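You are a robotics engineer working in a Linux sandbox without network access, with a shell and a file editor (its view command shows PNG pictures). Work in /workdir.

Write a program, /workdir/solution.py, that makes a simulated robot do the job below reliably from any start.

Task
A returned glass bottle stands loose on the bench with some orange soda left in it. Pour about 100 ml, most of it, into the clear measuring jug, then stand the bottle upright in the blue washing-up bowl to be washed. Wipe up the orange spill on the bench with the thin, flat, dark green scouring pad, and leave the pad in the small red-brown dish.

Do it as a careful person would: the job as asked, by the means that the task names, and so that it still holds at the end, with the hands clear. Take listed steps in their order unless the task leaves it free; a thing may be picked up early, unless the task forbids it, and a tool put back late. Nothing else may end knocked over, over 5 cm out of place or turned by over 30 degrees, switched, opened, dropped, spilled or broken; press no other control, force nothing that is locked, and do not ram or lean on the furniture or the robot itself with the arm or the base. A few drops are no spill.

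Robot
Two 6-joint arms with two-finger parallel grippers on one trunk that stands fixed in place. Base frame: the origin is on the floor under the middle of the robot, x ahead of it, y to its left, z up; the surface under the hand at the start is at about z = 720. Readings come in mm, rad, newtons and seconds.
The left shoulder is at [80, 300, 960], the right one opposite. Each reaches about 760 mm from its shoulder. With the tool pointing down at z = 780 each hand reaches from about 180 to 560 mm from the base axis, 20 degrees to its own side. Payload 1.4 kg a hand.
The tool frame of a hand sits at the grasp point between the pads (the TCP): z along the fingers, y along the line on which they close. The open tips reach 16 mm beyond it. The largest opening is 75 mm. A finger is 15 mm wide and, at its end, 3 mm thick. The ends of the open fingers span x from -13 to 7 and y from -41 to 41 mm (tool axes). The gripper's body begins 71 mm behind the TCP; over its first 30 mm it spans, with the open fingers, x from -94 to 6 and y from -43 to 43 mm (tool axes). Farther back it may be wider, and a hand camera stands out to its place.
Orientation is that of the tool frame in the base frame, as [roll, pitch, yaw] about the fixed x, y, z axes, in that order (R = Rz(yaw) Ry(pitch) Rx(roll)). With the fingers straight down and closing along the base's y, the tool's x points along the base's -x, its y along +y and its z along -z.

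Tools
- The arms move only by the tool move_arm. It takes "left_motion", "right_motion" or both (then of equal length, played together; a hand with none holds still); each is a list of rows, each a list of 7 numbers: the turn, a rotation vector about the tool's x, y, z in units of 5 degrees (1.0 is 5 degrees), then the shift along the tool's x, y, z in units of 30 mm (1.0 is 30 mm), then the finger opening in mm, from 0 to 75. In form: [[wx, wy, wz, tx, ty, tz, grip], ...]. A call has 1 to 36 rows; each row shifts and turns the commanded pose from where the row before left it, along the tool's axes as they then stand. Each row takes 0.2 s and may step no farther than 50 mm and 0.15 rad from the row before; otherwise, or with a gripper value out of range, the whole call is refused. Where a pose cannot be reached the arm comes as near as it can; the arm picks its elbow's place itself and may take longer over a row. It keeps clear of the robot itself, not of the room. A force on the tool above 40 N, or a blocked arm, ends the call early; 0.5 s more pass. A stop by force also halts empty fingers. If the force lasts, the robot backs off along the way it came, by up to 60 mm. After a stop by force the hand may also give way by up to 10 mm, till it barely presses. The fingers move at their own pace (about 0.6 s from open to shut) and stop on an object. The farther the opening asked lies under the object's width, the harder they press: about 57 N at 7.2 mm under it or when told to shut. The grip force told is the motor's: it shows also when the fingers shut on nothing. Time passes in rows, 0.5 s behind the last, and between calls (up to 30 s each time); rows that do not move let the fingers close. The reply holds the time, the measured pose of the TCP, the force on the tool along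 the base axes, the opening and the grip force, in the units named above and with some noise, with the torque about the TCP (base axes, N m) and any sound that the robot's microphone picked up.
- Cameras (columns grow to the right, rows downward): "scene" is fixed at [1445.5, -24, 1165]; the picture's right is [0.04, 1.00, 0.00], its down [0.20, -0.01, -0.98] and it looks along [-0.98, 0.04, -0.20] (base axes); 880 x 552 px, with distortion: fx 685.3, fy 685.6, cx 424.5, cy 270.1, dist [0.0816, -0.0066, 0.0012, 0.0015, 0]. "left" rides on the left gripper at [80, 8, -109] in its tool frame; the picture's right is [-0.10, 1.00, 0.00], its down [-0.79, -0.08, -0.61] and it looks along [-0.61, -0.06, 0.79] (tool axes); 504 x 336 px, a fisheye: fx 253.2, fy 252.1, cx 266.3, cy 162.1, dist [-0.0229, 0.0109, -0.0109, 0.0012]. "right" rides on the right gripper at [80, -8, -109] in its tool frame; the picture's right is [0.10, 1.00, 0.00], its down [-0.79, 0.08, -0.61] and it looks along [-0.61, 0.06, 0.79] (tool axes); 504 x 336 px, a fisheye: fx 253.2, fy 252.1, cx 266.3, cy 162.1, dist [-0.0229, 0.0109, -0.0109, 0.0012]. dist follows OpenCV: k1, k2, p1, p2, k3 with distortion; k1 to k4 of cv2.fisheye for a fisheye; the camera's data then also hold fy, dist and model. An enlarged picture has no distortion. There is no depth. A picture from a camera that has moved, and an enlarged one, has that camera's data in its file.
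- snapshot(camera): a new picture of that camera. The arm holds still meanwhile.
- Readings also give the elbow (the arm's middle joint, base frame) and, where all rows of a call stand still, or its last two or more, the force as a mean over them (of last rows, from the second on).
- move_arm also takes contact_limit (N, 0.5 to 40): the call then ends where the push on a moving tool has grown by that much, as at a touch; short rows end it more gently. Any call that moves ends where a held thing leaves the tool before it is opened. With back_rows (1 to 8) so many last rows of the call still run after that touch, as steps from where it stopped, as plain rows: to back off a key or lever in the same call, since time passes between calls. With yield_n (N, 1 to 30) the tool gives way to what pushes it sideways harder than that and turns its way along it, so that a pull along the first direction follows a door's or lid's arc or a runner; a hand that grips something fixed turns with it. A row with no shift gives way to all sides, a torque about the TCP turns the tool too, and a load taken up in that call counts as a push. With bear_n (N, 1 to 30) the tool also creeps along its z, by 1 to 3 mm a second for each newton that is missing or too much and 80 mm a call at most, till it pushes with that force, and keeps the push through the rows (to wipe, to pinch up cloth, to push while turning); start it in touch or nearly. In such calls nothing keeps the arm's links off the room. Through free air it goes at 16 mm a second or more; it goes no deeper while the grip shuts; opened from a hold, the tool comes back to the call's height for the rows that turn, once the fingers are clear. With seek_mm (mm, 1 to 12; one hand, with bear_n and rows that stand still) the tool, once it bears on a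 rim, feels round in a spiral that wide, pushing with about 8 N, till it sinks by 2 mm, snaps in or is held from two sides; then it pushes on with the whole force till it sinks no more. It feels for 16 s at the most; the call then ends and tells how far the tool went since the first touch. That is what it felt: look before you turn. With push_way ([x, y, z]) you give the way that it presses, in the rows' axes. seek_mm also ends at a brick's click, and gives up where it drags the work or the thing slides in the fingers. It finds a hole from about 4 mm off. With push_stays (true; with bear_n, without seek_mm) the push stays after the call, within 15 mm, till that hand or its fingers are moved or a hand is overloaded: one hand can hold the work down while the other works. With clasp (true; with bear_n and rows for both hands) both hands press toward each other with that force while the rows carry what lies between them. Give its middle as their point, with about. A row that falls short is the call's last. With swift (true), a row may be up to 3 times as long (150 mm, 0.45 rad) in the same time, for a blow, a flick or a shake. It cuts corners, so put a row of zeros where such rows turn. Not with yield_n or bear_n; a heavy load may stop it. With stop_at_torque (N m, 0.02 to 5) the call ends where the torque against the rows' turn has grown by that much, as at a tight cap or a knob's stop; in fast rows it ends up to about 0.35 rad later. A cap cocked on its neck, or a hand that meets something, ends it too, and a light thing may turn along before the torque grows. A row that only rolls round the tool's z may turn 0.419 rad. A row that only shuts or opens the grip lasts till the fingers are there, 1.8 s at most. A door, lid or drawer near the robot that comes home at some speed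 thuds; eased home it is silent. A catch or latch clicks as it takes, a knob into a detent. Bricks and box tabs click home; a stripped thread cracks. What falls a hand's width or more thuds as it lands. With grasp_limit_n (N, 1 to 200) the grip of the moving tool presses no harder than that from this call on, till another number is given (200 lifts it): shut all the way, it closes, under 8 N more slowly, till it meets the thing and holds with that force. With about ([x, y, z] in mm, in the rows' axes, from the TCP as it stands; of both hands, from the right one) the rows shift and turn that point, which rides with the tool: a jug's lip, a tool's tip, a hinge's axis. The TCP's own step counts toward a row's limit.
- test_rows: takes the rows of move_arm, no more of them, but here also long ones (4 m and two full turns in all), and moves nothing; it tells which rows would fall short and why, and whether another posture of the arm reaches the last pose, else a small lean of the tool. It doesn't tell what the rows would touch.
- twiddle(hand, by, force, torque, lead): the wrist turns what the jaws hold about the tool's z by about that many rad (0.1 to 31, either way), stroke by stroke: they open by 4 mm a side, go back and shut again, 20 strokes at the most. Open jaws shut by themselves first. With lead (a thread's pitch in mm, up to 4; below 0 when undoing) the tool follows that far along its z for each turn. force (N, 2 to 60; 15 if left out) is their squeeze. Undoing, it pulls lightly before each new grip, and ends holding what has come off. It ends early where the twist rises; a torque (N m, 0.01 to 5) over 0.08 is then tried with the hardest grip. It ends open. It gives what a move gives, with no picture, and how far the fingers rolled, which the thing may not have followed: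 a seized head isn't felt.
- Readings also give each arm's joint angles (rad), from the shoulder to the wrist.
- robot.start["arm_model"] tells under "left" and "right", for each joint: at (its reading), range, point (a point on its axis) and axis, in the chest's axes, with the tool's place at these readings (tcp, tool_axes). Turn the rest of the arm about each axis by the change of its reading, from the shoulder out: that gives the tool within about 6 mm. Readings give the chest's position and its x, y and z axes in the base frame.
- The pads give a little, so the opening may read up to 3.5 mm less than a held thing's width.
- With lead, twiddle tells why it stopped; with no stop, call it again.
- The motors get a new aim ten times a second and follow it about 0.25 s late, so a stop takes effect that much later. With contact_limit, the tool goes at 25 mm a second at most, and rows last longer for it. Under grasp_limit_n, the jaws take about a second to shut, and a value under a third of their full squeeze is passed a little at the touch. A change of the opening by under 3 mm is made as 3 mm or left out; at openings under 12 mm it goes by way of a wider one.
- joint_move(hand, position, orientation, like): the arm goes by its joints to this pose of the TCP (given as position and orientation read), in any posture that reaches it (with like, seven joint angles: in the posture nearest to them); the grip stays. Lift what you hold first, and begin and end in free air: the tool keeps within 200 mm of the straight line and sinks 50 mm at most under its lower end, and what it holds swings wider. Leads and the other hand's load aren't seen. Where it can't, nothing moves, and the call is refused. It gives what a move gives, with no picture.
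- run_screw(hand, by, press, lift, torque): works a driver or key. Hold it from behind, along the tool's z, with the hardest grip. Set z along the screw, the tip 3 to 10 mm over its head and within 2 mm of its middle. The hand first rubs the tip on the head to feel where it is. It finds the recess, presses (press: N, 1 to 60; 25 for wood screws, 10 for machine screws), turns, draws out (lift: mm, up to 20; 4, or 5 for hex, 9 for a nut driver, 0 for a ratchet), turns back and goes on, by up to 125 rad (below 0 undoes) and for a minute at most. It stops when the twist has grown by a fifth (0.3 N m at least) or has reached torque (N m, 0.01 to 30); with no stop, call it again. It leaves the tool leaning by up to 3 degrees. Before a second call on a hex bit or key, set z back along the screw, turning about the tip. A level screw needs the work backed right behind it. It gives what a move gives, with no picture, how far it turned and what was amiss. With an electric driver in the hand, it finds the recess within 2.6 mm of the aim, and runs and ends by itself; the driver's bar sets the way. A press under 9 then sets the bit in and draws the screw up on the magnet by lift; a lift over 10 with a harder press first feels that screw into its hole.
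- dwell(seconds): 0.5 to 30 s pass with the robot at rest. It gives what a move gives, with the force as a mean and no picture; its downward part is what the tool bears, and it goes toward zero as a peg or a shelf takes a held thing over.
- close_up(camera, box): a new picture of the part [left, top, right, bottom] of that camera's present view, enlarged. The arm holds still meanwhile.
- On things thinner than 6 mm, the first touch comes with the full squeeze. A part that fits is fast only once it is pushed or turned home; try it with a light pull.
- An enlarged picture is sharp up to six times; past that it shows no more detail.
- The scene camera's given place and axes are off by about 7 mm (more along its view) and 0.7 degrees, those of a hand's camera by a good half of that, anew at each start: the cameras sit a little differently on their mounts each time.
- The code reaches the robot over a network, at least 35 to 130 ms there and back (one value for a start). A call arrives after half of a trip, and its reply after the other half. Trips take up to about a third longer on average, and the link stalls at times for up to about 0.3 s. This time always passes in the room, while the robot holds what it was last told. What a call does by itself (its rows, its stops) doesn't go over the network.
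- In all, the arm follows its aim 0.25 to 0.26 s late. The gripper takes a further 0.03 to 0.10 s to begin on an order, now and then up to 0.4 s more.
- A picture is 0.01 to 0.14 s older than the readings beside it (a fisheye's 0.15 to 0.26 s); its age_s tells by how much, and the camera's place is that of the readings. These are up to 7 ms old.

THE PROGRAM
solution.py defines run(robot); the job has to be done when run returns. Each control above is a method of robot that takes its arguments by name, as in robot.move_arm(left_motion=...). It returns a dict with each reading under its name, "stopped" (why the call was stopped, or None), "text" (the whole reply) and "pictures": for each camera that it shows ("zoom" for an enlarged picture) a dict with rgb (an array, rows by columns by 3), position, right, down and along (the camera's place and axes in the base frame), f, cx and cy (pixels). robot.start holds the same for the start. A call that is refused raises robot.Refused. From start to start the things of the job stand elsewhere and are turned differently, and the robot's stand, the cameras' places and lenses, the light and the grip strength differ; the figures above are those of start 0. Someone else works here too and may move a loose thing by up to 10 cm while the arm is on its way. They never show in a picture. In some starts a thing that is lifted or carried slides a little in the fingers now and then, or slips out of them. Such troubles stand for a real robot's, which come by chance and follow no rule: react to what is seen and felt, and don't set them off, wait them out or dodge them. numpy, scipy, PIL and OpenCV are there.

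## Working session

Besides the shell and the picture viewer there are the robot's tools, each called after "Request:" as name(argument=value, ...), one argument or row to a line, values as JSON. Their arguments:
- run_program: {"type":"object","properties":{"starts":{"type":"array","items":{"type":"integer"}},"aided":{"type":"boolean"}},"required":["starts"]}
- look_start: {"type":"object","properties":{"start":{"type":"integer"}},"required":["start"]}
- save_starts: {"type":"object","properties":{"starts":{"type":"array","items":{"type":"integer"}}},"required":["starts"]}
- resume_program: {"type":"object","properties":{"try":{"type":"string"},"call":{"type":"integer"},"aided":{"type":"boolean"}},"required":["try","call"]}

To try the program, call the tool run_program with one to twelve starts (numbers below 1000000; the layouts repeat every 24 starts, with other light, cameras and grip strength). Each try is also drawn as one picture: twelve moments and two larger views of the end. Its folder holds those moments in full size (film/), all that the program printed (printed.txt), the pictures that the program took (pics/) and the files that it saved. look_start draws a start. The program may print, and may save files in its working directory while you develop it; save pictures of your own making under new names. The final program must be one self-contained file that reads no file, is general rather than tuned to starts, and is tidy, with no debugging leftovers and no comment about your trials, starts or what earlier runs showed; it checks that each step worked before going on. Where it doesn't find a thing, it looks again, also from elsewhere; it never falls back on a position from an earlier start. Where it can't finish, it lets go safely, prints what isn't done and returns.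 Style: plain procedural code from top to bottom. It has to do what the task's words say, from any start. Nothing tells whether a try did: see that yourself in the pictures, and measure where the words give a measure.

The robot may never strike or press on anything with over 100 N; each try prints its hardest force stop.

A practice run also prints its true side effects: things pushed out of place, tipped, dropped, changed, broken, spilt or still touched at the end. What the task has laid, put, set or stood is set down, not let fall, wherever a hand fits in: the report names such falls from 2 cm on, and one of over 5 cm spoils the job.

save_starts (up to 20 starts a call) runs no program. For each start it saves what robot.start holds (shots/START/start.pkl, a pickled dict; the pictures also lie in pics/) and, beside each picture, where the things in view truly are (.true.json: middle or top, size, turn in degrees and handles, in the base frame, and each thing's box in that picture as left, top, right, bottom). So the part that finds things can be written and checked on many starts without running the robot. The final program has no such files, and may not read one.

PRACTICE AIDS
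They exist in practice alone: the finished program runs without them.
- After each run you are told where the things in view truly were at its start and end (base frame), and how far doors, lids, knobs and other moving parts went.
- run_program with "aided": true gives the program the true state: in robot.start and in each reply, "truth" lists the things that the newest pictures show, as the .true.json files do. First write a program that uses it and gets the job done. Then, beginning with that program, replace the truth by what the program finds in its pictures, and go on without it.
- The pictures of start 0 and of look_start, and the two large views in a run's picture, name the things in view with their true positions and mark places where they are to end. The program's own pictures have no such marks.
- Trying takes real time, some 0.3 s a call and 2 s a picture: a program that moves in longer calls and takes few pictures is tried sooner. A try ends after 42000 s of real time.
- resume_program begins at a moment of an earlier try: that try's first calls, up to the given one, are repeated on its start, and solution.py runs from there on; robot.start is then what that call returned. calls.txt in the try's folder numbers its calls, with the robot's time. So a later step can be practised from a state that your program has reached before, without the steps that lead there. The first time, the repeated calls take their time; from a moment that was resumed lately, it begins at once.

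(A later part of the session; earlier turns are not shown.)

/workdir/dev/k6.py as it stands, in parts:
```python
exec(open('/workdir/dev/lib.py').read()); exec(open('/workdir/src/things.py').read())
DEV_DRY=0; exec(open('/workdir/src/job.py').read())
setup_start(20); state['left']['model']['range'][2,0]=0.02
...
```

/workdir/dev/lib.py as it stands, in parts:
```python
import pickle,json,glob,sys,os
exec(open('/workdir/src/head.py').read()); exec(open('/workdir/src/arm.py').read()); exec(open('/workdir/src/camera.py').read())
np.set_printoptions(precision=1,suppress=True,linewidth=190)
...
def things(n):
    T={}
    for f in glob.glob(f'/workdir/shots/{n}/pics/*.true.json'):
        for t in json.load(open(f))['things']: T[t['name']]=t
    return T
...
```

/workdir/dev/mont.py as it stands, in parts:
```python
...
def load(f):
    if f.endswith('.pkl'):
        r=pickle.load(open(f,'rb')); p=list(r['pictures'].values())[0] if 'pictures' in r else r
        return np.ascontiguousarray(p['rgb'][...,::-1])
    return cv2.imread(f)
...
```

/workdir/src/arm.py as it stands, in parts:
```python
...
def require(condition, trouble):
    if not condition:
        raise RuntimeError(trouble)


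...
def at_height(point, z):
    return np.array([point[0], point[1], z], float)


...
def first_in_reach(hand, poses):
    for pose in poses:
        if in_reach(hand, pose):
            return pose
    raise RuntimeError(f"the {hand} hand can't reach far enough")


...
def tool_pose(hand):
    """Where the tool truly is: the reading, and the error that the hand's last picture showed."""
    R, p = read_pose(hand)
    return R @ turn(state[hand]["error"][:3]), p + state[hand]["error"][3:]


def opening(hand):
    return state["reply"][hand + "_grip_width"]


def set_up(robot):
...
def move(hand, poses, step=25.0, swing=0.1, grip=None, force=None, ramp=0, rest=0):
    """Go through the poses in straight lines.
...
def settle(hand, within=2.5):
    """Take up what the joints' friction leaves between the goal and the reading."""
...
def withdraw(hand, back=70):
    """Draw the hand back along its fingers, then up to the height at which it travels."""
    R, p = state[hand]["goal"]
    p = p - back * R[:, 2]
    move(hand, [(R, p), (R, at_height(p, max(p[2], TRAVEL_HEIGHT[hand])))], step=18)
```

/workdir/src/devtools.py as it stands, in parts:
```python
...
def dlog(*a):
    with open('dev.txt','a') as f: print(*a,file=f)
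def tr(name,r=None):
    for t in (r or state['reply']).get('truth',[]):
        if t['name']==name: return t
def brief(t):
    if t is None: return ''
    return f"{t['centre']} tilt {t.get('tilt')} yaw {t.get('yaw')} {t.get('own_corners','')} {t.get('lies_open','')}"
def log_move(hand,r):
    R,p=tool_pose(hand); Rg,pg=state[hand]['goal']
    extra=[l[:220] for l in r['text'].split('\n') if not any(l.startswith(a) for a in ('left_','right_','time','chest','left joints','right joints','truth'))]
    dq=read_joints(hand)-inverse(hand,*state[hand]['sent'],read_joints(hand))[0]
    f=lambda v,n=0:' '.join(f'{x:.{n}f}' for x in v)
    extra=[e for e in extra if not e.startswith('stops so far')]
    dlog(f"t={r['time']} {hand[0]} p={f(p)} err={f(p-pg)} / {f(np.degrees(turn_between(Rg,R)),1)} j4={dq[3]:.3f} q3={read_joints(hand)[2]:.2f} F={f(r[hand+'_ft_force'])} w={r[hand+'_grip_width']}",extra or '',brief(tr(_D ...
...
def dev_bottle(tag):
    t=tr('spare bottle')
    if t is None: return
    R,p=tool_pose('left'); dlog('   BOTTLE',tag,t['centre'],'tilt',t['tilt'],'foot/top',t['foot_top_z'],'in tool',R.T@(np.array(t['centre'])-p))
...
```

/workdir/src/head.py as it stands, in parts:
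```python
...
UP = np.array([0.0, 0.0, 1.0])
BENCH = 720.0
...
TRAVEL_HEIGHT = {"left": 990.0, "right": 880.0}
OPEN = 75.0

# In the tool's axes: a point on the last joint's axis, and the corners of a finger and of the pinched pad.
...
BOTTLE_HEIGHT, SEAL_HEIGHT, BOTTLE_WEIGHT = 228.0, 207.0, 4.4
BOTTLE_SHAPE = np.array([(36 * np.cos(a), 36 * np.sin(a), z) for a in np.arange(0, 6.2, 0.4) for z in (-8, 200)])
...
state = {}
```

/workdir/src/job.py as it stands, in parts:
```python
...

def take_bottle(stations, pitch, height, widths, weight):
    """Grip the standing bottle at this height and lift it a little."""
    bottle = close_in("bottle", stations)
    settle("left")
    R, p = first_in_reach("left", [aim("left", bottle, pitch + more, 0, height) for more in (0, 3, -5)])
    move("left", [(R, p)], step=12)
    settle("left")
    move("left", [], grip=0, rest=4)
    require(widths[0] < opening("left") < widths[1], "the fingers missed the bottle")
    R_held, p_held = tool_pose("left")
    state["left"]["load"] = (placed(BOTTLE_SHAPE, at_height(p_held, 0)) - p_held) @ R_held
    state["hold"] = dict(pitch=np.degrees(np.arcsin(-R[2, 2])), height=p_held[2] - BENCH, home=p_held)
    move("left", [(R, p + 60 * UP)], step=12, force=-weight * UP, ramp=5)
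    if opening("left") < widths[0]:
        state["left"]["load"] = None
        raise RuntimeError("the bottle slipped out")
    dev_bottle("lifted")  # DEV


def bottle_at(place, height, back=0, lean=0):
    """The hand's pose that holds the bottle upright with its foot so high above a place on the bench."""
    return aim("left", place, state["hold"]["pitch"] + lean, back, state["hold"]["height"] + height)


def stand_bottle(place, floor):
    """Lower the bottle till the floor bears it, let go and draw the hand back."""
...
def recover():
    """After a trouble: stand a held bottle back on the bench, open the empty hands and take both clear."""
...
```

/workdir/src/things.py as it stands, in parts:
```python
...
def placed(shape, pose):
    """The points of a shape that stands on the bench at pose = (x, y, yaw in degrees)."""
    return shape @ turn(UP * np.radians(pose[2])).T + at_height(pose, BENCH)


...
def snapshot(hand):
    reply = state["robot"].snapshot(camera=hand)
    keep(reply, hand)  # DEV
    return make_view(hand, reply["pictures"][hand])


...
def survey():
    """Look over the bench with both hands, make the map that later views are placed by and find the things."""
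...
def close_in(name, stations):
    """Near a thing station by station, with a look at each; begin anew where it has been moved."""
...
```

Request:
resume_program(
  try="031_start5017",
  call=155,
  aided=true,
)

```text
start 5017: the program ran to its end; ended at 227 s after 8 calls; force stops 0; side effects: loose bottle broken; spilled 57 ml or g; something was spilt; picture: runs/032_start5017/film.png
truly, at the start (base frame, mm): spare bottle middle [474.0, 231.0, 834.0], turned -23.0 degrees; measuring jug middle [710.0, 67.0, 792.0], turned -45.0 degrees; washing up bowl middle [806.0, 311.0, 795.0], turned -45.0 degrees; scouring pad middle [689.0, -104.0, 723.0], its own corners [[714.0, -28.0, 723.0], [614.0, -103.0, 723.0], [663.0, -177.0, 725.0], [762.0, -102.0, 723.0]], 100% lying open; soap dish middle [409.0, -170.0, 735.0], turned 61.0 degrees; clean bottle middle [388.0, -384.0, 842.0], turned 83.0 degrees; clean bottle middle [421.0, -447.0, 842.0], turned 111.0 degrees; clean bottle middle [325.0, -418.0, 842.0], turned -36.0 degrees; clean bottle middle [454.0, -508.0, 842.0], turned 124.0 degrees; clean bottle middle [359.0, -479.0, 842.0], turned -13.0 degrees; clean bottle middle [394.0, -541.0, 842.0], turned -57.0 degrees; clean bottle middle [487.0, -566.0, 842.0], turned 122.0 degrees; marble opener middle [258.0, -357.0, 729.0], turned -176.0 degrees; clean bottle crate middle [379.0, -588.0, 895.0], turned -61.0 degrees; clean bottle middle [331.0, -573.0, 842.0], turned -65.0 degrees; clean bottle middle [521.0, -628.0, 842.0], turned 99.0 degrees
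truly, at the end (base frame, mm): spare bottle middle [-10365.0, -21243.0, -60098.0], turned 100.0 degrees; measuring jug middle [710.0, 67.0, 792.0], turned -45.0 degrees; washing up bowl middle [806.0, 311.0, 795.0], turned -45.0 degrees; scouring pad middle [689.0, -104.0, 723.0], its own corners [[714.0, -28.0, 723.0], [614.0, -103.0, 723.0], [663.0, -177.0, 725.0], [762.0, -102.0, 723.0]], 100% lying open; soap dish middle [409.0, -170.0, 735.0], turned 61.0 degrees; clean bottle middle [388.0, -384.0, 842.0], turned 83.0 degrees; clean bottle middle [325.0, -418.0, 842.0], turned -36.0 degrees; clean bottle middle [421.0, -447.0, 842.0], turned 111.0 degrees; clean bottle middle [359.0, -479.0, 842.0], turned -13.0 degrees; marble opener middle [258.0, -357.0, 729.0], turned -176.0 degrees; clean bottle middle [454.0, -508.0, 842.0], turned 124.0 degrees; clean bottle middle [394.0, -541.0, 842.0], turned -57.0 degrees; clean bottle middle [331.0, -573.0, 842.0], turned -65.0 degrees; clean bottle crate middle [379.0, -588.0, 895.0], turned -61.0 degrees
start 223.0 [481.4, 249.5, 992.4] [3.075, 1.119, 3.025] w 0.0 f 41.0 F [0.5, 0.0, 0.2] | [438.0, 268.0, 833.0] tilt 12 [714.0, 953.0]
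.227, -2.532]
right_ft_force: [-0.4, 0.1, -0.6]
right_moment: [0.05, -0.02, 0.02]
right_grip_width: 75.1
right_finger_force: 0.0
right_joint angles: [0.284, 0.396, 0.0, 1.344, 1.189, 1.494, -0.316]
right_elbow: [176.9, -265.9, 1204.2]
left joints allow a turn about the tool's z of: [2.094, -2.094]
chest position: [0.1, 0.2, 960.0]
chest axes: [[1.0, 0.0, 0.0], [0.0, 1.0, 0.0], [0.0, 0.0, 1.0]]
stopped in row 10 (left hand): the held thing left the tool; the commanded pose is now the measured one
snap None None None w None f None F None | [430.0, 276.0, 831.0] tilt 18 [711.0, 952.0]
snap None None None w None f None F None | [410.0, 296.0, 821.0] tilt 33 [703.0, 938.0]
dwell None None None w None f None F None | [-10365.0, -21243.0, -60098.0] tilt 149 [-60216.0, -59980.0]
dwell None None None w None f None F None | [-10365.0, -21243.0, -60098.0] tilt 149 [-60216.0, -59980.0]
dwell None None None w None f None F None | [-10365.0, -21243.0, -60098.0] tilt 149 [-60216.0, -59980.0]
```

```bash
cd /workdir; tail -32 src/job.py; grep -h "w=3[0-9]\.\|w=2[0-9]\." runs/02[5-9]*/dev.txt | grep " l p=" | awk '{print $5, $0}' | sed -E 's/^([0-9]+) .* w=([0-9.]+).*/\1 \2/' | awk '$1<925 && $1>880' | sort -n | uniq | tr '\n' ';' | cut -c1-1200
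```

```text
def persist(step):
    """Try a step till it has gone well, getting clear after each trouble."""
    for _ in range(7):
        dlog("=====", step.__name__, state["reply"]["time"])  # DEV
        if went_well(step):
            return True
        if not (went_well(recover) or went_well(recover)):
            break
    return False


def run(robot):
    set_up(robot)
    undone = {survey: "look over the bench",
              pour_soda: "pour about 100 ml into the jug",
              put_bottle_in_bowl: "put the bottle in the bowl",
              check_bottle_upright: "have the bottle stand upright there",
              wipe_spill: "wipe up the spill",
              put_pad_in_dish: "leave the pad in the dish"}
    undone = {s: w for s, w in undone.items() if s.__name__ in DEV_STEPS + ["survey"]}  # DEV
    for step in list(undone):
        if not persist(step):
            break
        del undone[step]
    if state["right"]["load"] is not None and went_well(put_pad_in_dish):
        del undone[put_pad_in_dish]
    went_well(lay_pad_down)
    if state["poured"] > WANTED_ML + 20:
        undone[pour_soda] = "pour no more than about 100 ml"
    print("Not done: " + "; ".join(undone.values()) + "." if undone else "The job is done.")
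891 38.0;907 39.1;908 38.1;908 38.6;908 38.9;908 39.1;909 37.4;909 37.8;909 38.0;909 38.1;909 38.2;909 38.4;909 38.8;909 38.9;909 39.3;909 39.4;909 39.5;910 37.4;910 38.0;910 38.3;910 39.8;910 39.9;911 38.2;912 39.1;912 39.5;912 39.9;913 37.4;913 38.2;913 38.9;913 39.1;913 39.3;914 37.8;914 39.1;914 39.5;914 39.7;915 37.3;915 37.4;915 38.2;915 38.9;915 39.1;915 39.3;916 37.4;916 37.8;917 32.9;917 38.9;917 39.9;918 36.3;918 36.6;918 37.0;918 37.3;918 37.4;920 36.3;920 36.6;921 37.0;922 34.0;922 36.5;924 36.5;
```

```bash
cd /workdir
cat > probe.sh <<'E'
#!/bin/bash
# probe.sh file : dev build whose run() comes from the file
cd /workdir
(cat src/head.py src/devtools.py; echo "DEV_DRY=1; DEV_PICS=0; DEV_STEPS=[]"; cat src/arm.py src/camera.py src/things.py src/job.py $1) > solution.py; python3 -m py_compile solution.py
E
chmod +x probe.sh
cat > dev/p1.py <<'E'

def attach(robot):
    if 'arm_model' not in robot.start:
        robot.start['arm_model']=pickle.load(open('/workdir/shots/1/start.pkl','rb'))['arm_model']
    set_up(robot)
def run(robot):
    attach(robot)
    state['left']['grip']=0
    snapshot('left')
    R,p=state['left']['goal']
    dlog('start',p,opening('left'),brief(tr('spare bottle')))
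    try:
        for k in range(1,6):
            move('left',[],force=-4.4*UP*k/5,ramp=1); dlog('   finger force',state['reply']['left_finger_force'])
        for k in range(1,16):
            move('left',[(R,p+4*k*UP)]); dlog('   finger force',state['reply']['left_finger_force'])
    except RuntimeError as e: dlog(e)
    for k in range(2):
        state['reply']=robot.dwell(seconds=0.5); log_move('left',state['reply'])
E
./probe.sh dev/p1.py
```

```text
(no output)
```

Request:
resume_program(
  try="031_start5017",
  call=154,
  aided=true,
)

```text
start 5017: the program ran to its end; ended at 238 s after 23 calls; force stops 0; side effects: loose bottle is still touched; picture: runs/033_start5017/film.png
truly, at the start (base frame, mm): spare bottle middle [474.0, 231.0, 834.0], turned -23.0 degrees; measuring jug middle [710.0, 67.0, 792.0], turned -45.0 degrees; washing up bowl middle [806.0, 311.0, 795.0], turned -45.0 degrees; scouring pad middle [689.0, -104.0, 723.0], its own corners [[714.0, -28.0, 723.0], [614.0, -103.0, 723.0], [663.0, -177.0, 725.0], [762.0, -102.0, 723.0]], 100% lying open; soap dish middle [409.0, -170.0, 735.0], turned 61.0 degrees; clean bottle middle [388.0, -384.0, 842.0], turned 83.0 degrees; clean bottle middle [421.0, -447.0, 842.0], turned 111.0 degrees; clean bottle middle [325.0, -418.0, 842.0], turned -36.0 degrees; clean bottle middle [454.0, -508.0, 842.0], turned 124.0 degrees; clean bottle middle [359.0, -479.0, 842.0], turned -13.0 degrees; clean bottle middle [394.0, -541.0, 842.0], turned -57.0 degrees; clean bottle middle [487.0, -566.0, 842.0], turned 122.0 degrees; marble opener middle [258.0, -357.0, 729.0], turned -176.0 degrees; clean bottle crate middle [379.0, -588.0, 895.0], turned -61.0 degrees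; clean bottle middle [331.0, -573.0, 842.0], turned -65.0 degrees; clean bottle middle [521.0, -628.0, 842.0], turned 99.0 degrees
truly, at the end (base frame, mm): spare bottle middle [445.0, 253.0, 854.0], turned -11.0 degrees; measuring jug middle [710.0, 67.0, 792.0], turned -45.0 degrees; washing up bowl middle [806.0, 311.0, 795.0], turned -45.0 degrees; scouring pad middle [689.0, -104.0, 723.0], its own corners [[714.0, -28.0, 723.0], [614.0, -103.0, 723.0], [663.0, -177.0, 725.0], [762.0, -102.0, 723.0]], 100% lying open; soap dish middle [409.0, -170.0, 735.0], turned 61.0 degrees; clean bottle middle [388.0, -384.0, 842.0], turned 83.0 degrees; clean bottle middle [325.0, -418.0, 842.0], turned -36.0 degrees; clean bottle middle [421.0, -447.0, 842.0], turned 111.0 degrees; clean bottle middle [359.0, -479.0, 842.0], turned -13.0 degrees; marble opener middle [258.0, -357.0, 729.0], turned -176.0 degrees; clean bottle middle [454.0, -508.0, 842.0], turned 124.0 degrees; clean bottle middle [394.0, -541.0, 842.0], turned -57.0 degrees; clean bottle middle [331.0, -573.0, 842.0], turned -65.0 degrees; clean bottle crate middle [379.0, -588.0, 895.0], turned -61.0 degrees
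```

```bash
cd /workdir && cut -c1-230 $(ls -d runs/* | tail -1)/dev.txt | sed -E 's/j4=.*q3=[0-9.]+//' | paste - - | sed 's/finger force/ff/'
```

```text
   pic v001_left	start [465.7 249.7 911.1] 38.1 [465.0, 249.0, 834.0] tilt 1 yaw -14.0  
t=221.0 l p=466 250 911 err=0 1 0 / -0.1 0.0 0.0  F=-2 -1 -2 w=38.1  [465.0, 250.0, 834.0] tilt 1 yaw -14.0  	   ff 52.9
t=221.8 l p=466 250 912 err=0 1 0 / -0.0 -0.1 0.1  F=-2 -1 -2 w=38.1  [465.0, 250.0, 834.0] tilt 1 yaw -14.0  	   ff 53.3
t=222.6 l p=466 250 912 err=1 1 1 / -0.0 -0.1 0.1  F=-5 0 -4 w=38.1  [465.0, 250.0, 834.0] tilt 1 yaw -14.0  	   ff 52.9
t=223.4 l p=467 250 912 err=1 1 1 / -0.0 -0.1 0.1  F=-4 -1 -3 w=38.1  [465.0, 250.0, 834.0] tilt 1 yaw -14.0  	   ff 53.5
t=224.2 l p=467 251 912 err=1 1 1 / 0.0 -0.2 -0.0  F=-4 -0 -4 w=38.1  [465.0, 250.0, 834.0] tilt 1 yaw -14.0  	   ff 53.0
t=225.0 l p=467 251 913 err=1 2 -2 / 0.1 0.0 0.0  F=-2 -1 -6 w=38.1  [465.0, 251.0, 834.0] tilt 1 yaw -14.0  	   ff 52.4
t=225.8 l p=466 252 913 err=0 2 -6 / 0.2 0.6 0.2  F=-0 -1 -7 w=38.1  [464.0, 251.0, 835.0] tilt 1 yaw -14.0  	   ff 52.9
t=226.6 l p=466 252 914 err=-0 2 -9 / 0.3 1.2 0.2  F=0 -1 -8 w=38.1  [462.0, 251.0, 836.0] tilt 2 yaw -14.0  	   ff 52.8
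t=227.3 l p=466 252 919 err=0 2 -8 / 0.3 1.2 0.1  F=0 -1 -7 w=38.1  [463.0, 251.0, 841.0] tilt 2 yaw -14.0  	   ff 52.9
t=228.1 l p=476 250 941 err=10 0 10 / -0.3 -2.2 0.1  F=0 -0 -3 w=38.6  [460.0, 250.0, 834.0] tilt 0 yaw -12.0  	   ff 0.1
t=228.9 l p=478 250 946 err=12 0 11 / -0.4 -3.1 0.0  F=0 -0 -6 w=31.6  [459.0, 251.0, 834.0] tilt 1 yaw -11.0  	   ff 53.0
t=229.7 l p=475 250 946 err=10 1 7 / -0.2 -2.3 0.0  F=0 -0 -7 w=31.6  [457.0, 251.0, 834.0] tilt 1 yaw -11.0  	   ff 53.1
t=230.5 l p=471 251 946 err=6 1 3 / -0.0 -1.3 0.0  F=0 -1 -7 w=31.6  [452.0, 252.0, 834.0] tilt 1 yaw -11.0  	   ff 53.5
t=231.3 l p=470 252 946 err=4 2 -1 / 0.1 -0.5 -0.0  F=-2 1 -8 w=31.6  [448.0, 253.0, 834.0] tilt 1 yaw -11.0  	   ff 52.8
t=232.1 l p=468 252 946 err=2 2 -5 / 0.2 0.4 0.1  F=0 -0 -7 w=31.6  [445.0, 253.0, 835.0] tilt 2 yaw -11.0  	   ff 53.1
t=232.9 l p=467 252 948 err=1 2 -7 / 0.3 0.8 0.0  F=-2 0 -8 w=31.6  [443.0, 253.0, 837.0] tilt 2 yaw -11.0  	   ff 53.0
t=233.7 l p=467 252 952 err=1 2 -7 / 0.3 0.8 0.1  F=-1 0 -8 w=31.6  [444.0, 253.0, 841.0] tilt 2 yaw -11.0  	   ff 53.5
t=234.4 l p=467 252 956 err=2 2 -7 / 0.3 0.7 0.1  F=0 -1 -10 w=31.6  [444.0, 253.0, 845.0] tilt 2 yaw -11.0  	   ff 53.3
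t=235.2 l p=468 252 961 err=2 2 -6 / 0.3 0.7 0.1  F=0 -1 -8 w=31.6  [444.0, 253.0, 850.0] tilt 2 yaw -11.0  	   ff 52.9
t=236.0 l p=468 252 965 err=2 2 -6 / 0.3 0.7 -0.1  F=0 0 -8 w=31.6  [444.0, 253.0, 854.0] tilt 2 yaw -11.0  	   ff 53.2
t=237.1 l p=468 252 965 err=2 2 -6 / 0.3 0.7 -0.1  F=1 -0 -7 w=31.6  [445.0, 253.0, 854.0] tilt 2 yaw -11.0  	t=238.2 l p=468 252 965 err=2 2 -6 / 0.3 0.7 -0.1  F=1 -0 -7 w=31.6  [445.0, 253.0, 854.0] tilt 2 yaw -11.0  
```

```bash
cd /workdir
cat > dev/p2.py <<'E'

def attach(robot):
    if 'arm_model' not in robot.start:
        robot.start['arm_model']=pickle.load(open('/workdir/shots/1/start.pkl','rb'))['arm_model']
    set_up(robot)
def run(robot):
    attach(robot)
    snapshot('left')
    R,p=state['left']['goal']
    w=opening('left')
    dlog('start',p,w,brief(tr('spare bottle')))
    for d in (10,7,4,7,10):
        move('left',[],grip=w-d,rest=2); dlog('   under',d,'finger force',state['reply']['left_finger_force'])
    try:
        move('left',[(R,p+60*UP)],step=12,force=-4.4*UP,ramp=5,grip=w-7)
    except RuntimeError as e: dlog(e)
    dlog('   finger force',state['reply']['left_finger_force'])
    for k in range(2):
        state['reply']=robot.dwell(seconds=0.5); log_move('left',state['reply'])
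E
./probe.sh dev/p2.py
```

```text
(no output)
```

Request:
resume_program(
  try="031_start5017",
  call=154,
  aided=true,
)

```text
start 5017: the program ran to its end; ended at 230 s after 9 calls; force stops 0; side effects: loose bottle is still touched; picture: runs/034_start5017/film.png
truly, at the start (base frame, mm): spare bottle middle [474.0, 231.0, 834.0], turned -23.0 degrees; measuring jug middle [710.0, 67.0, 792.0], turned -45.0 degrees; washing up bowl middle [806.0, 311.0, 795.0], turned -45.0 degrees; scouring pad middle [689.0, -104.0, 723.0], its own corners [[714.0, -28.0, 723.0], [614.0, -103.0, 723.0], [663.0, -177.0, 725.0], [762.0, -102.0, 723.0]], 100% lying open; soap dish middle [409.0, -170.0, 735.0], turned 61.0 degrees; clean bottle middle [388.0, -384.0, 842.0], turned 83.0 degrees; clean bottle middle [421.0, -447.0, 842.0], turned 111.0 degrees; clean bottle middle [325.0, -418.0, 842.0], turned -36.0 degrees; clean bottle middle [454.0, -508.0, 842.0], turned 124.0 degrees; clean bottle middle [359.0, -479.0, 842.0], turned -13.0 degrees; clean bottle middle [394.0, -541.0, 842.0], turned -57.0 degrees; clean bottle middle [487.0, -566.0, 842.0], turned 122.0 degrees; marble opener middle [258.0, -357.0, 729.0], turned -176.0 degrees; clean bottle crate middle [379.0, -588.0, 895.0], turned -61.0 degrees; clean bottle middle [331.0, -573.0, 842.0], turned -65.0 degrees; clean bottle middle [521.0, -628.0, 842.0], turned 99.0 degrees
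truly, at the end (base frame, mm): spare bottle middle [462.0, 251.0, 887.0], turned -14.0 degrees; measuring jug middle [710.0, 67.0, 792.0], turned -45.0 degrees; washing up bowl middle [806.0, 311.0, 795.0], turned -45.0 degrees; scouring pad middle [689.0, -104.0, 723.0], its own corners [[714.0, -28.0, 723.0], [614.0, -103.0, 723.0], [663.0, -177.0, 725.0], [762.0, -102.0, 723.0]], 100% lying open; soap dish middle [409.0, -170.0, 735.0], turned 61.0 degrees; clean bottle middle [388.0, -384.0, 842.0], turned 83.0 degrees; clean bottle middle [325.0, -418.0, 842.0], turned -36.0 degrees; clean bottle middle [421.0, -447.0, 842.0], turned 111.0 degrees; clean bottle middle [359.0, -479.0, 842.0], turned -13.0 degrees; marble opener middle [258.0, -357.0, 729.0], turned -176.0 degrees; clean bottle middle [454.0, -508.0, 842.0], turned 124.0 degrees; clean bottle middle [394.0, -541.0, 842.0], turned -57.0 degrees; clean bottle middle [331.0, -573.0, 842.0], turned -65.0 degrees; clean bottle crate middle [379.0, -588.0, 895.0], turned -61.0 degrees
```

```bash
cd /workdir && cut -c1-260 $(ls -d runs/* | tail -1)/dev.txt | sed -E 's/j4=.*q3=[0-9.]+//'
```

```text
   pic v001_left
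start [465.7 249.7 911.1] 38.1 [465.0, 249.0, 834.0] tilt 1 yaw -14.0  
t=221.2 l p=466 250 911 err=0 0 0 / 0.0 0.0 0.0  F=-3 1 0 w=38.1  [465.0, 249.0, 834.0] tilt 1 yaw -14.0  
   under 10 finger force 53.0
t=222.2 l p=466 250 911 err=0 0 0 / 0.0 0.0 0.0  F=-2 0 1 w=38.1  [465.0, 249.0, 834.0] tilt 1 yaw -14.0  
   under 7 finger force 53.3
t=223.2 l p=466 250 911 err=0 0 0 / -0.0 0.0 0.1  F=-4 0 1 w=38.3  [465.0, 250.0, 834.0] tilt 1 yaw -14.0  
   under 4 finger force 27.2
t=224.2 l p=466 250 911 err=0 0 0 / -0.0 0.0 -0.1  F=-4 1 0 w=38.1  [465.0, 250.0, 834.0] tilt 1 yaw -14.0  
   under 7 finger force 51.7
t=225.2 l p=466 250 911 err=0 0 0 / -0.0 0.0 -0.1  F=-4 -0 0 w=38.1  [465.0, 250.0, 834.0] tilt 1 yaw -14.0  
   under 10 finger force 51.2
t=227.8 l p=466 252 965 err=0 2 -6 / 0.2 1.0 -0.0  F=-2 -2 -8 w=38.1  [462.0, 251.0, 887.0] tilt 2 yaw -14.0  
   finger force 52.2
t=228.8 l p=466 252 965 err=1 2 -6 / 0.2 1.0 -0.0  F=-1 -2 -7 w=38.1  [462.0, 251.0, 887.0] tilt 2 yaw -14.0  
t=229.9 l p=466 252 965 err=1 2 -6 / 0.2 1.0 -0.0  F=-1 -0 -7 w=38.1  [462.0, 251.0, 887.0] tilt 2 yaw -14.0  
```

```bash
cd /workdir && python3 - <<'E'
p='/workdir/src/job.py'
s=open(p).read()
old=s[s.index('def take_bottle'):s.index('def bottle_at')]
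new='''def take_bottle(stations, pitch, height, widths, weight):
    """Grip the standing bottle at this height and lift it a little. For that the fingers are asked to close only
    as far as their full squeeze needs, so that they can't snap shut on the lip of a sliding bottle and flick it."""
    bottle = close_in("bottle", stations)
    settle("left")
    R, p = first_in_reach("left", [aim("left", bottle, pitch + more, 0, height) for more in (0, 3, -5)])
    move("left", [(R, p)], step=12)
    settle("left")
    move("left", [], grip=0, rest=4)
    width = opening("left")
    require(widths[0] < width < widths[1], "the fingers missed the bottle")
    R_held, p_held = tool_pose("left")
    state["left"]["load"] = (placed(BOTTLE_SHAPE, at_height(p_held, 0)) - p_held) @ R_held
    state["hold"] = dict(pitch=np.degrees(np.arcsin(-R[2, 2])), height=p_held[2] - BENCH, home=p_held)
    dev_bottle("gripped")  # DEV
    move("left", [(R, p + 60 * UP)], step=12, grip=width - FULL_SQUEEZE, force=-weight * UP, ramp=5)
    if opening("left") < width - 3 or state["reply"]["left_finger_force"] < 15:
        state["left"]["load"] = None
        move("left", [(R, p + 30 * UP)], step=8, force=np.zeros(3))
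        raise RuntimeError("the bottle has slid in the fingers")
    state["left"]["grip"] = 0
    dev_bottle("lifted")  # DEV


'''
s=s.replace(old,new); open(p,'w').write(s)
p='/workdir/src/head.py'
s=open(p).read()
old='OPEN = 75.0\n'
assert s.count(old)==1
s=s.replace(old,'''
# The fingers' largest opening, and how far under a thing's width they have to be asked for their full squeeze.
OPEN, FULL_SQUEEZE = 75.0, 7.5
''')
open(p,'w').write(s)
E
cat > dev/p3.py <<'E'

def run(robot):
    global FULL_SQUEEZE
    set_up(robot); survey()
    for k in range(14):
        FULL_SQUEEZE=7.5 if k%2==0 else 27.5
        snapshot('left'); before=None
        try:
            take_bottle([(56, 140, 285), (50, 130, 215)], pitch=31, height=188, widths=(28, 46), weight=BOTTLE_WEIGHT+1)
            dlog('RESULT',FULL_SQUEEZE,'held',opening('left'))
            stand_bottle(state['hold']['home'],0); withdraw('left',back=0)
        except RuntimeError as e:
            t=tr('spare bottle'); at=(t and t['tilt'],opening('left'),state['reply']['left_finger_force'],round(tool_pose('left')[1][2]))
            recover(); r=robot.snapshot(camera='left'); t=tr('spare bottle',r)
            dlog('RESULT',FULL_SQUEEZE,'SLIP',str(e)[-60:-40],'tilt,w,f,z',at,'moved',None if t is None else (np.array(t['centre'])-state['hold']['home'])[:2],t and t['tilt'])
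            if t is None or t['tilt']>20: return
E
./probe.sh dev/p3.py
```

```text
(no output)
```

Request:
run_program(
  starts=[5017,195,171,149],
  aided=true,
)

```text
start 5017: the program ran to its end; ended at 377 s after 266 calls; force stops 0; side effects: none; picture: runs/035_start5017/film.png
truly, at the start (base frame, mm): spare bottle middle [474.0, 231.0, 834.0], turned -23.0 degrees; measuring jug middle [710.0, 67.0, 792.0], turned -45.0 degrees; washing up bowl middle [806.0, 311.0, 795.0], turned -45.0 degrees; scouring pad middle [689.0, -104.0, 723.0], its own corners [[714.0, -28.0, 723.0], [614.0, -103.0, 723.0], [663.0, -177.0, 725.0], [762.0, -102.0, 723.0]], 100% lying open; soap dish middle [409.0, -170.0, 735.0], turned 61.0 degrees; clean bottle middle [388.0, -384.0, 842.0], turned 83.0 degrees; clean bottle middle [421.0, -447.0, 842.0], turned 111.0 degrees; clean bottle middle [325.0, -418.0, 842.0], turned -36.0 degrees; clean bottle middle [454.0, -508.0, 842.0], turned 124.0 degrees; clean bottle middle [359.0, -479.0, 842.0], turned -13.0 degrees; clean bottle middle [394.0, -541.0, 842.0], turned -57.0 degrees; clean bottle middle [487.0, -566.0, 842.0], turned 122.0 degrees; marble opener middle [258.0, -357.0, 729.0], turned -176.0 degrees; clean bottle crate middle [379.0, -588.0, 895.0], turned -61.0 degrees; clean bottle middle [331.0, -573.0, 842.0], turned -65.0 degrees; clean bottle middle [521.0, -628.0, 842.0], turned 99.0 degrees
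truly, at the end (base frame, mm): spare bottle middle [480.0, 245.0, 834.0], turned -14.0 degrees; measuring jug middle [710.0, 67.0, 792.0], turned -45.0 degrees; washing up bowl middle [806.0, 311.0, 795.0], turned -45.0 degrees; scouring pad middle [689.0, -104.0, 723.0], its own corners [[714.0, -28.0, 723.0], [614.0, -103.0, 723.0], [663.0, -177.0, 725.0], [762.0, -102.0, 723.0]], 100% lying open; soap dish middle [409.0, -170.0, 735.0], turned 61.0 degrees; clean bottle middle [388.0, -384.0, 842.0], turned 83.0 degrees; clean bottle middle [325.0, -418.0, 842.0], turned -36.0 degrees; clean bottle middle [421.0, -447.0, 842.0], turned 111.0 degrees; clean bottle middle [359.0, -479.0, 842.0], turned -13.0 degrees; clean bottle middle [454.0, -508.0, 842.0], turned 124.0 degrees; marble opener middle [258.0, -357.0, 729.0], turned -176.0 degrees; clean bottle middle [394.0, -541.0, 842.0], turned -57.0 degrees; clean bottle middle [331.0, -573.0, 842.0], turned -65.0 degrees; clean bottle crate middle [379.0, -588.0, 895.0], turned -61.0 degrees

start 195: the program ran to its end; ended at 363 s after 257 calls; force stops 0; side effects: none; picture: runs/035_start195/film.png
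truly, at the start (base frame, mm): spare bottle middle [401.0, 91.0, 834.0], turned 43.0 degrees; measuring jug middle [591.0, -40.0, 792.0], turned 148.0 degrees; washing up bowl middle [771.0, 205.0, 795.0], turned -45.0 degrees; scouring pad middle [654.0, -210.0, 723.0], its own corners [[679.0, -134.0, 723.0], [579.0, -209.0, 723.0], [627.0, -283.0, 725.0], [727.0, -208.0, 723.0]], 100% lying open; soap dish middle [470.0, -327.0, 735.0], turned 93.0 degrees; clean bottle middle [353.0, -490.0, 842.0], turned 83.0 degrees; clean bottle middle [290.0, -524.0, 842.0], turned -36.0 degrees; clean bottle middle [385.0, -553.0, 842.0], turned 111.0 degrees; marble opener middle [223.0, -463.0, 729.0], turned -176.0 degrees; clean bottle middle [324.0, -585.0, 842.0], turned -13.0 degrees; clean bottle middle [419.0, -614.0, 842.0], turned 124.0 degrees; clean bottle middle [358.0, -647.0, 842.0], turned -57.0 degrees; clean bottle middle [452.0, -673.0, 842.0], turned 122.0 degrees; clean bottle crate middle [343.0, -694.0, 895.0], turned -61.0 degrees; clean bottle middle [390.0, -707.0, 842.0], turned -14.0 degrees; clean bottle middle [486.0, -734.0, 842.0], turned 99.0 degrees
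truly, at the end (base frame, mm): spare bottle middle [400.0, 84.0, 834.0], turned 40.0 degrees; measuring jug middle [591.0, -40.0, 792.0], turned 148.0 degrees; washing up bowl middle [771.0, 205.0, 795.0], turned -45.0 degrees; scouring pad middle [654.0, -210.0, 723.0], its own corners [[679.0, -134.0, 723.0], [579.0, -209.0, 723.0], [627.0, -283.0, 725.0], [727.0, -208.0, 723.0]], 100% lying open; soap dish middle [470.0, -327.0, 735.0], turned 93.0 degrees; clean bottle middle [353.0, -490.0, 842.0], turned 83.0 degrees; clean bottle middle [290.0, -524.0, 842.0], turned -36.0 degrees; clean bottle middle [385.0, -553.0, 842.0], turned 111.0 degrees; marble opener middle [223.0, -463.0, 729.0], turned -176.0 degrees; clean bottle middle [324.0, -585.0, 842.0], turned -13.0 degrees

start 171: the program ran to its end; ended at 358 s after 257 calls; force stops 0; side effects: none; picture: runs/035_start171/film.png
truly, at the start (base frame, mm): spare bottle middle [401.0, 91.0, 834.0], turned 43.0 degrees; measuring jug middle [591.0, -40.0, 792.0], turned 148.0 degrees; washing up bowl middle [771.0, 205.0, 795.0], turned -45.0 degrees; scouring pad middle [654.0, -210.0, 723.0], its own corners [[679.0, -134.0, 723.0], [579.0, -209.0, 723.0], [627.0, -283.0, 725.0], [727.0, -208.0, 723.0]], 100% lying open; soap dish middle [470.0, -327.0, 735.0], turned 93.0 degrees; clean bottle middle [353.0, -490.0, 842.0], turned 83.0 degrees; clean bottle middle [290.0, -524.0, 842.0], turned -36.0 degrees; clean bottle middle [385.0, -553.0, 842.0], turned 111.0 degrees; marble opener middle [223.0, -463.0, 729.0], turned -176.0 degrees; clean bottle middle [324.0, -585.0, 842.0], turned -13.0 degrees; clean bottle middle [419.0, -614.0, 842.0], turned 124.0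 degrees; clean bottle middle [358.0, -647.0, 842.0], turned -57.0 degrees; clean bottle middle [452.0, -673.0, 842.0], turned 122.0 degrees; clean bottle middle [295.0, -679.0, 842.0], turned -65.0 degrees; clean bottle crate middle [343.0, -694.0, 895.0], turned -61.0 degrees; clean bottle middle [390.0, -707.0, 842.0], turned -14.0 degrees
truly, at the end (base frame, mm): spare bottle middle [419.0, 79.0, 834.0], turned 42.0 degrees; measuring jug middle [591.0, -40.0, 792.0], turned 148.0 degrees; washing up bowl middle [771.0, 205.0, 795.0], turned -45.0 degrees; scouring pad middle [654.0, -210.0, 723.0], its own corners [[679.0, -134.0, 723.0], [579.0, -209.0, 723.0], [627.0, -283.0, 725.0], [727.0, -208.0, 723.0]], 100% lying open; soap dish middle [470.0, -327.0, 735.0], turned 93.0 degrees; clean bottle middle [353.0, -490.0, 842.0], turned 83.0 degrees; clean bottle middle [290.0, -524.0, 842.0], turned -36.0 degrees

start 149: the program ran to its end; ended at 397 s after 273 calls; force stops 0; side effects: none; picture: runs/035_start149/film.png
truly, at the start (base frame, mm): spare bottle middle [438.0, 140.0, 834.0], turned 35.0 degrees; measuring jug middle [615.0, -25.0, 792.0], turned 133.0 degrees; washing up bowl middle [771.0, 205.0, 795.0], turned -45.0 degrees; scouring pad middle [654.0, -210.0, 723.0], its own corners [[679.0, -134.0, 723.0], [579.0, -209.0, 723.0], [627.0, -283.0, 725.0], [727.0, -208.0, 723.0]], 100% lying open; soap dish middle [337.0, -232.0, 735.0], turned -7.0 degrees; clean bottle middle [353.0, -490.0, 842.0], turned 83.0 degrees; clean bottle middle [290.0, -524.0, 842.0], turned -36.0 degrees; marble opener middle [223.0, -463.0, 729.0], turned -176.0 degrees; clean bottle middle [324.0, -585.0, 842.0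], turned -13.0 degrees; clean bottle crate middle [343.0, -694.0, 895.0], turned -61.0 degrees
truly, at the end (base frame, mm): spare bottle middle [442.0, 145.0, 835.0], turned 42.0 degrees; measuring jug middle [615.0, -25.0, 792.0], turned 133.0 degrees; washing up bowl middle [771.0, 205.0, 795.0], turned -45.0 degrees; scouring pad middle [654.0, -210.0, 723.0], its own corners [[679.0, -134.0, 723.0], [579.0, -209.0, 723.0], [627.0, -283.0, 725.0], [727.0, -208.0, 723.0]], 100% lying open; soap dish middle [337.0, -232.0, 735.0], turned -7.0 degrees; clean bottle middle [353.0, -490.0, 842.0], turned 83.0 degrees; clean bottle middle [290.0, -524.0, 842.0], turned -36.0 degrees; marble opener middle [223.0, -463.0, 729.0], turned -176.0 degrees; clean bottle middle [324.0, -585.0, 842.0], turned -13.0 degrees
```

```bash
cd /workdir && for d in runs/035_*; do echo == $d; grep RESULT $d/dev.txt | cut -c8-200 | sed 's/np.float64//g'; done
```

```text
== runs/035_start149
7.5 SLIP ng left the tool; th tilt,w,f,z (0, 31.5, 0.1, 999) moved [-6.14  7.83] 0
27.5 held 39.5
7.5 held 39.3
27.5 held 38.6
7.5 held 38.9
27.5 held 39.1
7.5 held 38.4
27.5 held 38.4
7.5 held 38.9
27.5 held 39.1
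7.5 held 38.4
27.5 held 38.2
7.5 held 38.2
27.5 held 35.7
== runs/035_start171
7.5 held 35.7
27.5 held 37.5
7.5 held 37.8
27.5 held 37.8
7.5 SLIP ng left the tool; th tilt,w,f,z (0, 27.9, 0.1, 1008) moved [ 1.2  -4.07] 0
27.5 held 37.5
7.5 held 37.8
27.5 held 37.8
7.5 held 37.5
27.5 SLIP ng left the tool; th tilt,w,f,z (0, 10.5, 0.1, 1007) moved [-2.52 -1.4 ] 0
7.5 SLIP ng left the tool; th tilt,w,f,z (0, 30.0, 0.0, 1003) moved [-3.36 -0.22] 0
27.5 SLIP ng left the tool; th tilt,w,f,z (0, 9.6, 0.0, 1001) moved [-4.45  5.75] 0
7.5 held 37.8
27.5 held 36.3
== runs/035_start195
7.5 held 38.3
27.5 held 38.9
7.5 held 38.3
27.5 held 38.3
7.5 held 38.0
27.5 held 38.3
7.5 held 38.3
27.5 held 38.6
7.5 held 38.3
27.5 held 38.6
7.5 held 38.3
27.5 held 38.3
7.5 SLIP ng left the tool; th tilt,w,f,z (0, 31.0, 0.2, 1004) moved [-6.05  5.74] 0
27.5 held 38.3
== runs/035_start5017
7.5 held 38.6
27.5 held 38.9
7.5 held 38.9
27.5 held 38.6
7.5 held 38.9
27.5 held 39.4
7.5 held 38.6
27.5 held 37.3
7.5 held 38.9
27.5 held 37.8
7.5 held 39.2
27.5 held 38.9
7.5 held 38.6
27.5 SLIP ng left the tool; th tilt,w,f,z (0, 10.8, 0.0, 998) moved [ 0.78 -2.42] 0
```

```bash
cd /workdir && cat > dev/p4.py <<'E'

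def attach(robot):
    if 'arm_model' not in robot.start:
        robot.start['arm_model']=pickle.load(open('/workdir/shots/1/start.pkl','rb'))['arm_model']
    set_up(robot)
def run(robot):
    attach(robot)
    R,p=state['left']['goal']
    w=opening('left')
    try:
        move('left',[(R,p+60*UP)],step=12,force=-4.4*UP,ramp=5,grip=GRIP(w))
    except RuntimeError as e: pass
    for k in range(8):
        r=robot.snapshot(camera='left'); t=tr('spare bottle',r); dlog('  ',t and (t['centre'],t['tilt']))
GRIP=lambda w:0
E
./probe.sh dev/p4.py
```

```text
(no output)
```

Request:
resume_program(
  try="031_start5017",
  call=154,
  aided=true,
)

```text
start 5017: the program ran to its end; ended at 224 s after 9 calls; force stops 0; side effects: none; picture: runs/036_start5017/film.png
truly, at the start (base frame, mm): spare bottle middle [474.0, 231.0, 834.0], turned -23.0 degrees; measuring jug middle [710.0, 67.0, 792.0], turned -45.0 degrees; washing up bowl middle [806.0, 311.0, 795.0], turned -45.0 degrees; scouring pad middle [689.0, -104.0, 723.0], its own corners [[714.0, -28.0, 723.0], [614.0, -103.0, 723.0], [663.0, -177.0, 725.0], [762.0, -102.0, 723.0]], 100% lying open; soap dish middle [409.0, -170.0, 735.0], turned 61.0 degrees; clean bottle middle [388.0, -384.0, 842.0], turned 83.0 degrees; clean bottle middle [421.0, -447.0, 842.0], turned 111.0 degrees; clean bottle middle [325.0, -418.0, 842.0], turned -36.0 degrees; clean bottle middle [454.0, -508.0, 842.0], turned 124.0 degrees; clean bottle middle [359.0, -479.0, 842.0], turned -13.0 degrees; clean bottle middle [394.0, -541.0, 842.0], turned -57.0 degrees; clean bottle middle [487.0, -566.0, 842.0], turned 122.0 degrees; marble opener middle [258.0, -357.0, 729.0], turned -176.0 degrees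; clean bottle crate middle [379.0, -588.0, 895.0], turned -61.0 degrees; clean bottle middle [331.0, -573.0, 842.0], turned -65.0 degrees; clean bottle middle [521.0, -628.0, 842.0], turned 99.0 degrees
truly, at the end (base frame, mm): spare bottle middle [456.0, 245.0, 834.0], turned -5.0 degrees; measuring jug middle [710.0, 67.0, 792.0], turned -45.0 degrees; washing up bowl middle [806.0, 311.0, 795.0], turned -45.0 degrees; scouring pad middle [689.0, -104.0, 723.0], its own corners [[714.0, -28.0, 723.0], [614.0, -103.0, 723.0], [663.0, -177.0, 725.0], [762.0, -102.0, 723.0]], 100% lying open; soap dish middle [409.0, -170.0, 735.0], turned 61.0 degrees; clean bottle middle [388.0, -384.0, 842.0], turned 83.0 degrees; clean bottle middle [325.0, -418.0, 842.0], turned -36.0 degrees; clean bottle middle [421.0, -447.0, 842.0], turned 111.0 degrees; clean bottle middle [359.0, -479.0, 842.0], turned -13.0 degrees; marble opener middle [258.0, -357.0, 729.0], turned -176.0 degrees; clean bottle middle [454.0, -508.0, 842.0], turned 124.0 degrees; clean bottle middle [394.0, -541.0, 842.0], turned -57.0 degrees; clean bottle middle [331.0, -573.0, 842.0], turned -65.0 degrees; clean bottle crate middle [379.0, -588.0, 895.0], turned -61.0 degrees
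```

```bash
cd /workdir && cut -c1-260 $(ls -d runs/* | tail -1)/dev.txt | sed -E 's/j4=.*q3=[0-9.]+//'; sed -i 's/^GRIP=.*/GRIP=lambda w:w-7.5/' dev/p4.py; ./probe.sh dev/p4.py
```

```text
t=223.2 l p=482 249 995 err=16 -1 24 / -1.1 -6.0 -0.1  F=-0 0 -0 w=0.0 ['stopped in row 10 (left hand): the held thing left the tool; the commanded pose is now the measured one'] [456.0, 245.0, 834.0] tilt 0 yaw -5.0  
   ([456.0, 245.0, 834.0], 0)
   ([456.0, 245.0, 834.0], 0)
   ([456.0, 245.0, 834.0], 0)
   ([456.0, 245.0, 834.0], 0)
   ([456.0, 245.0, 834.0], 0)
   ([457.0, 245.0, 834.0], 0)
   ([456.0, 245.0, 834.0], 0)
   ([456.0, 245.0, 834.0], 0)
```

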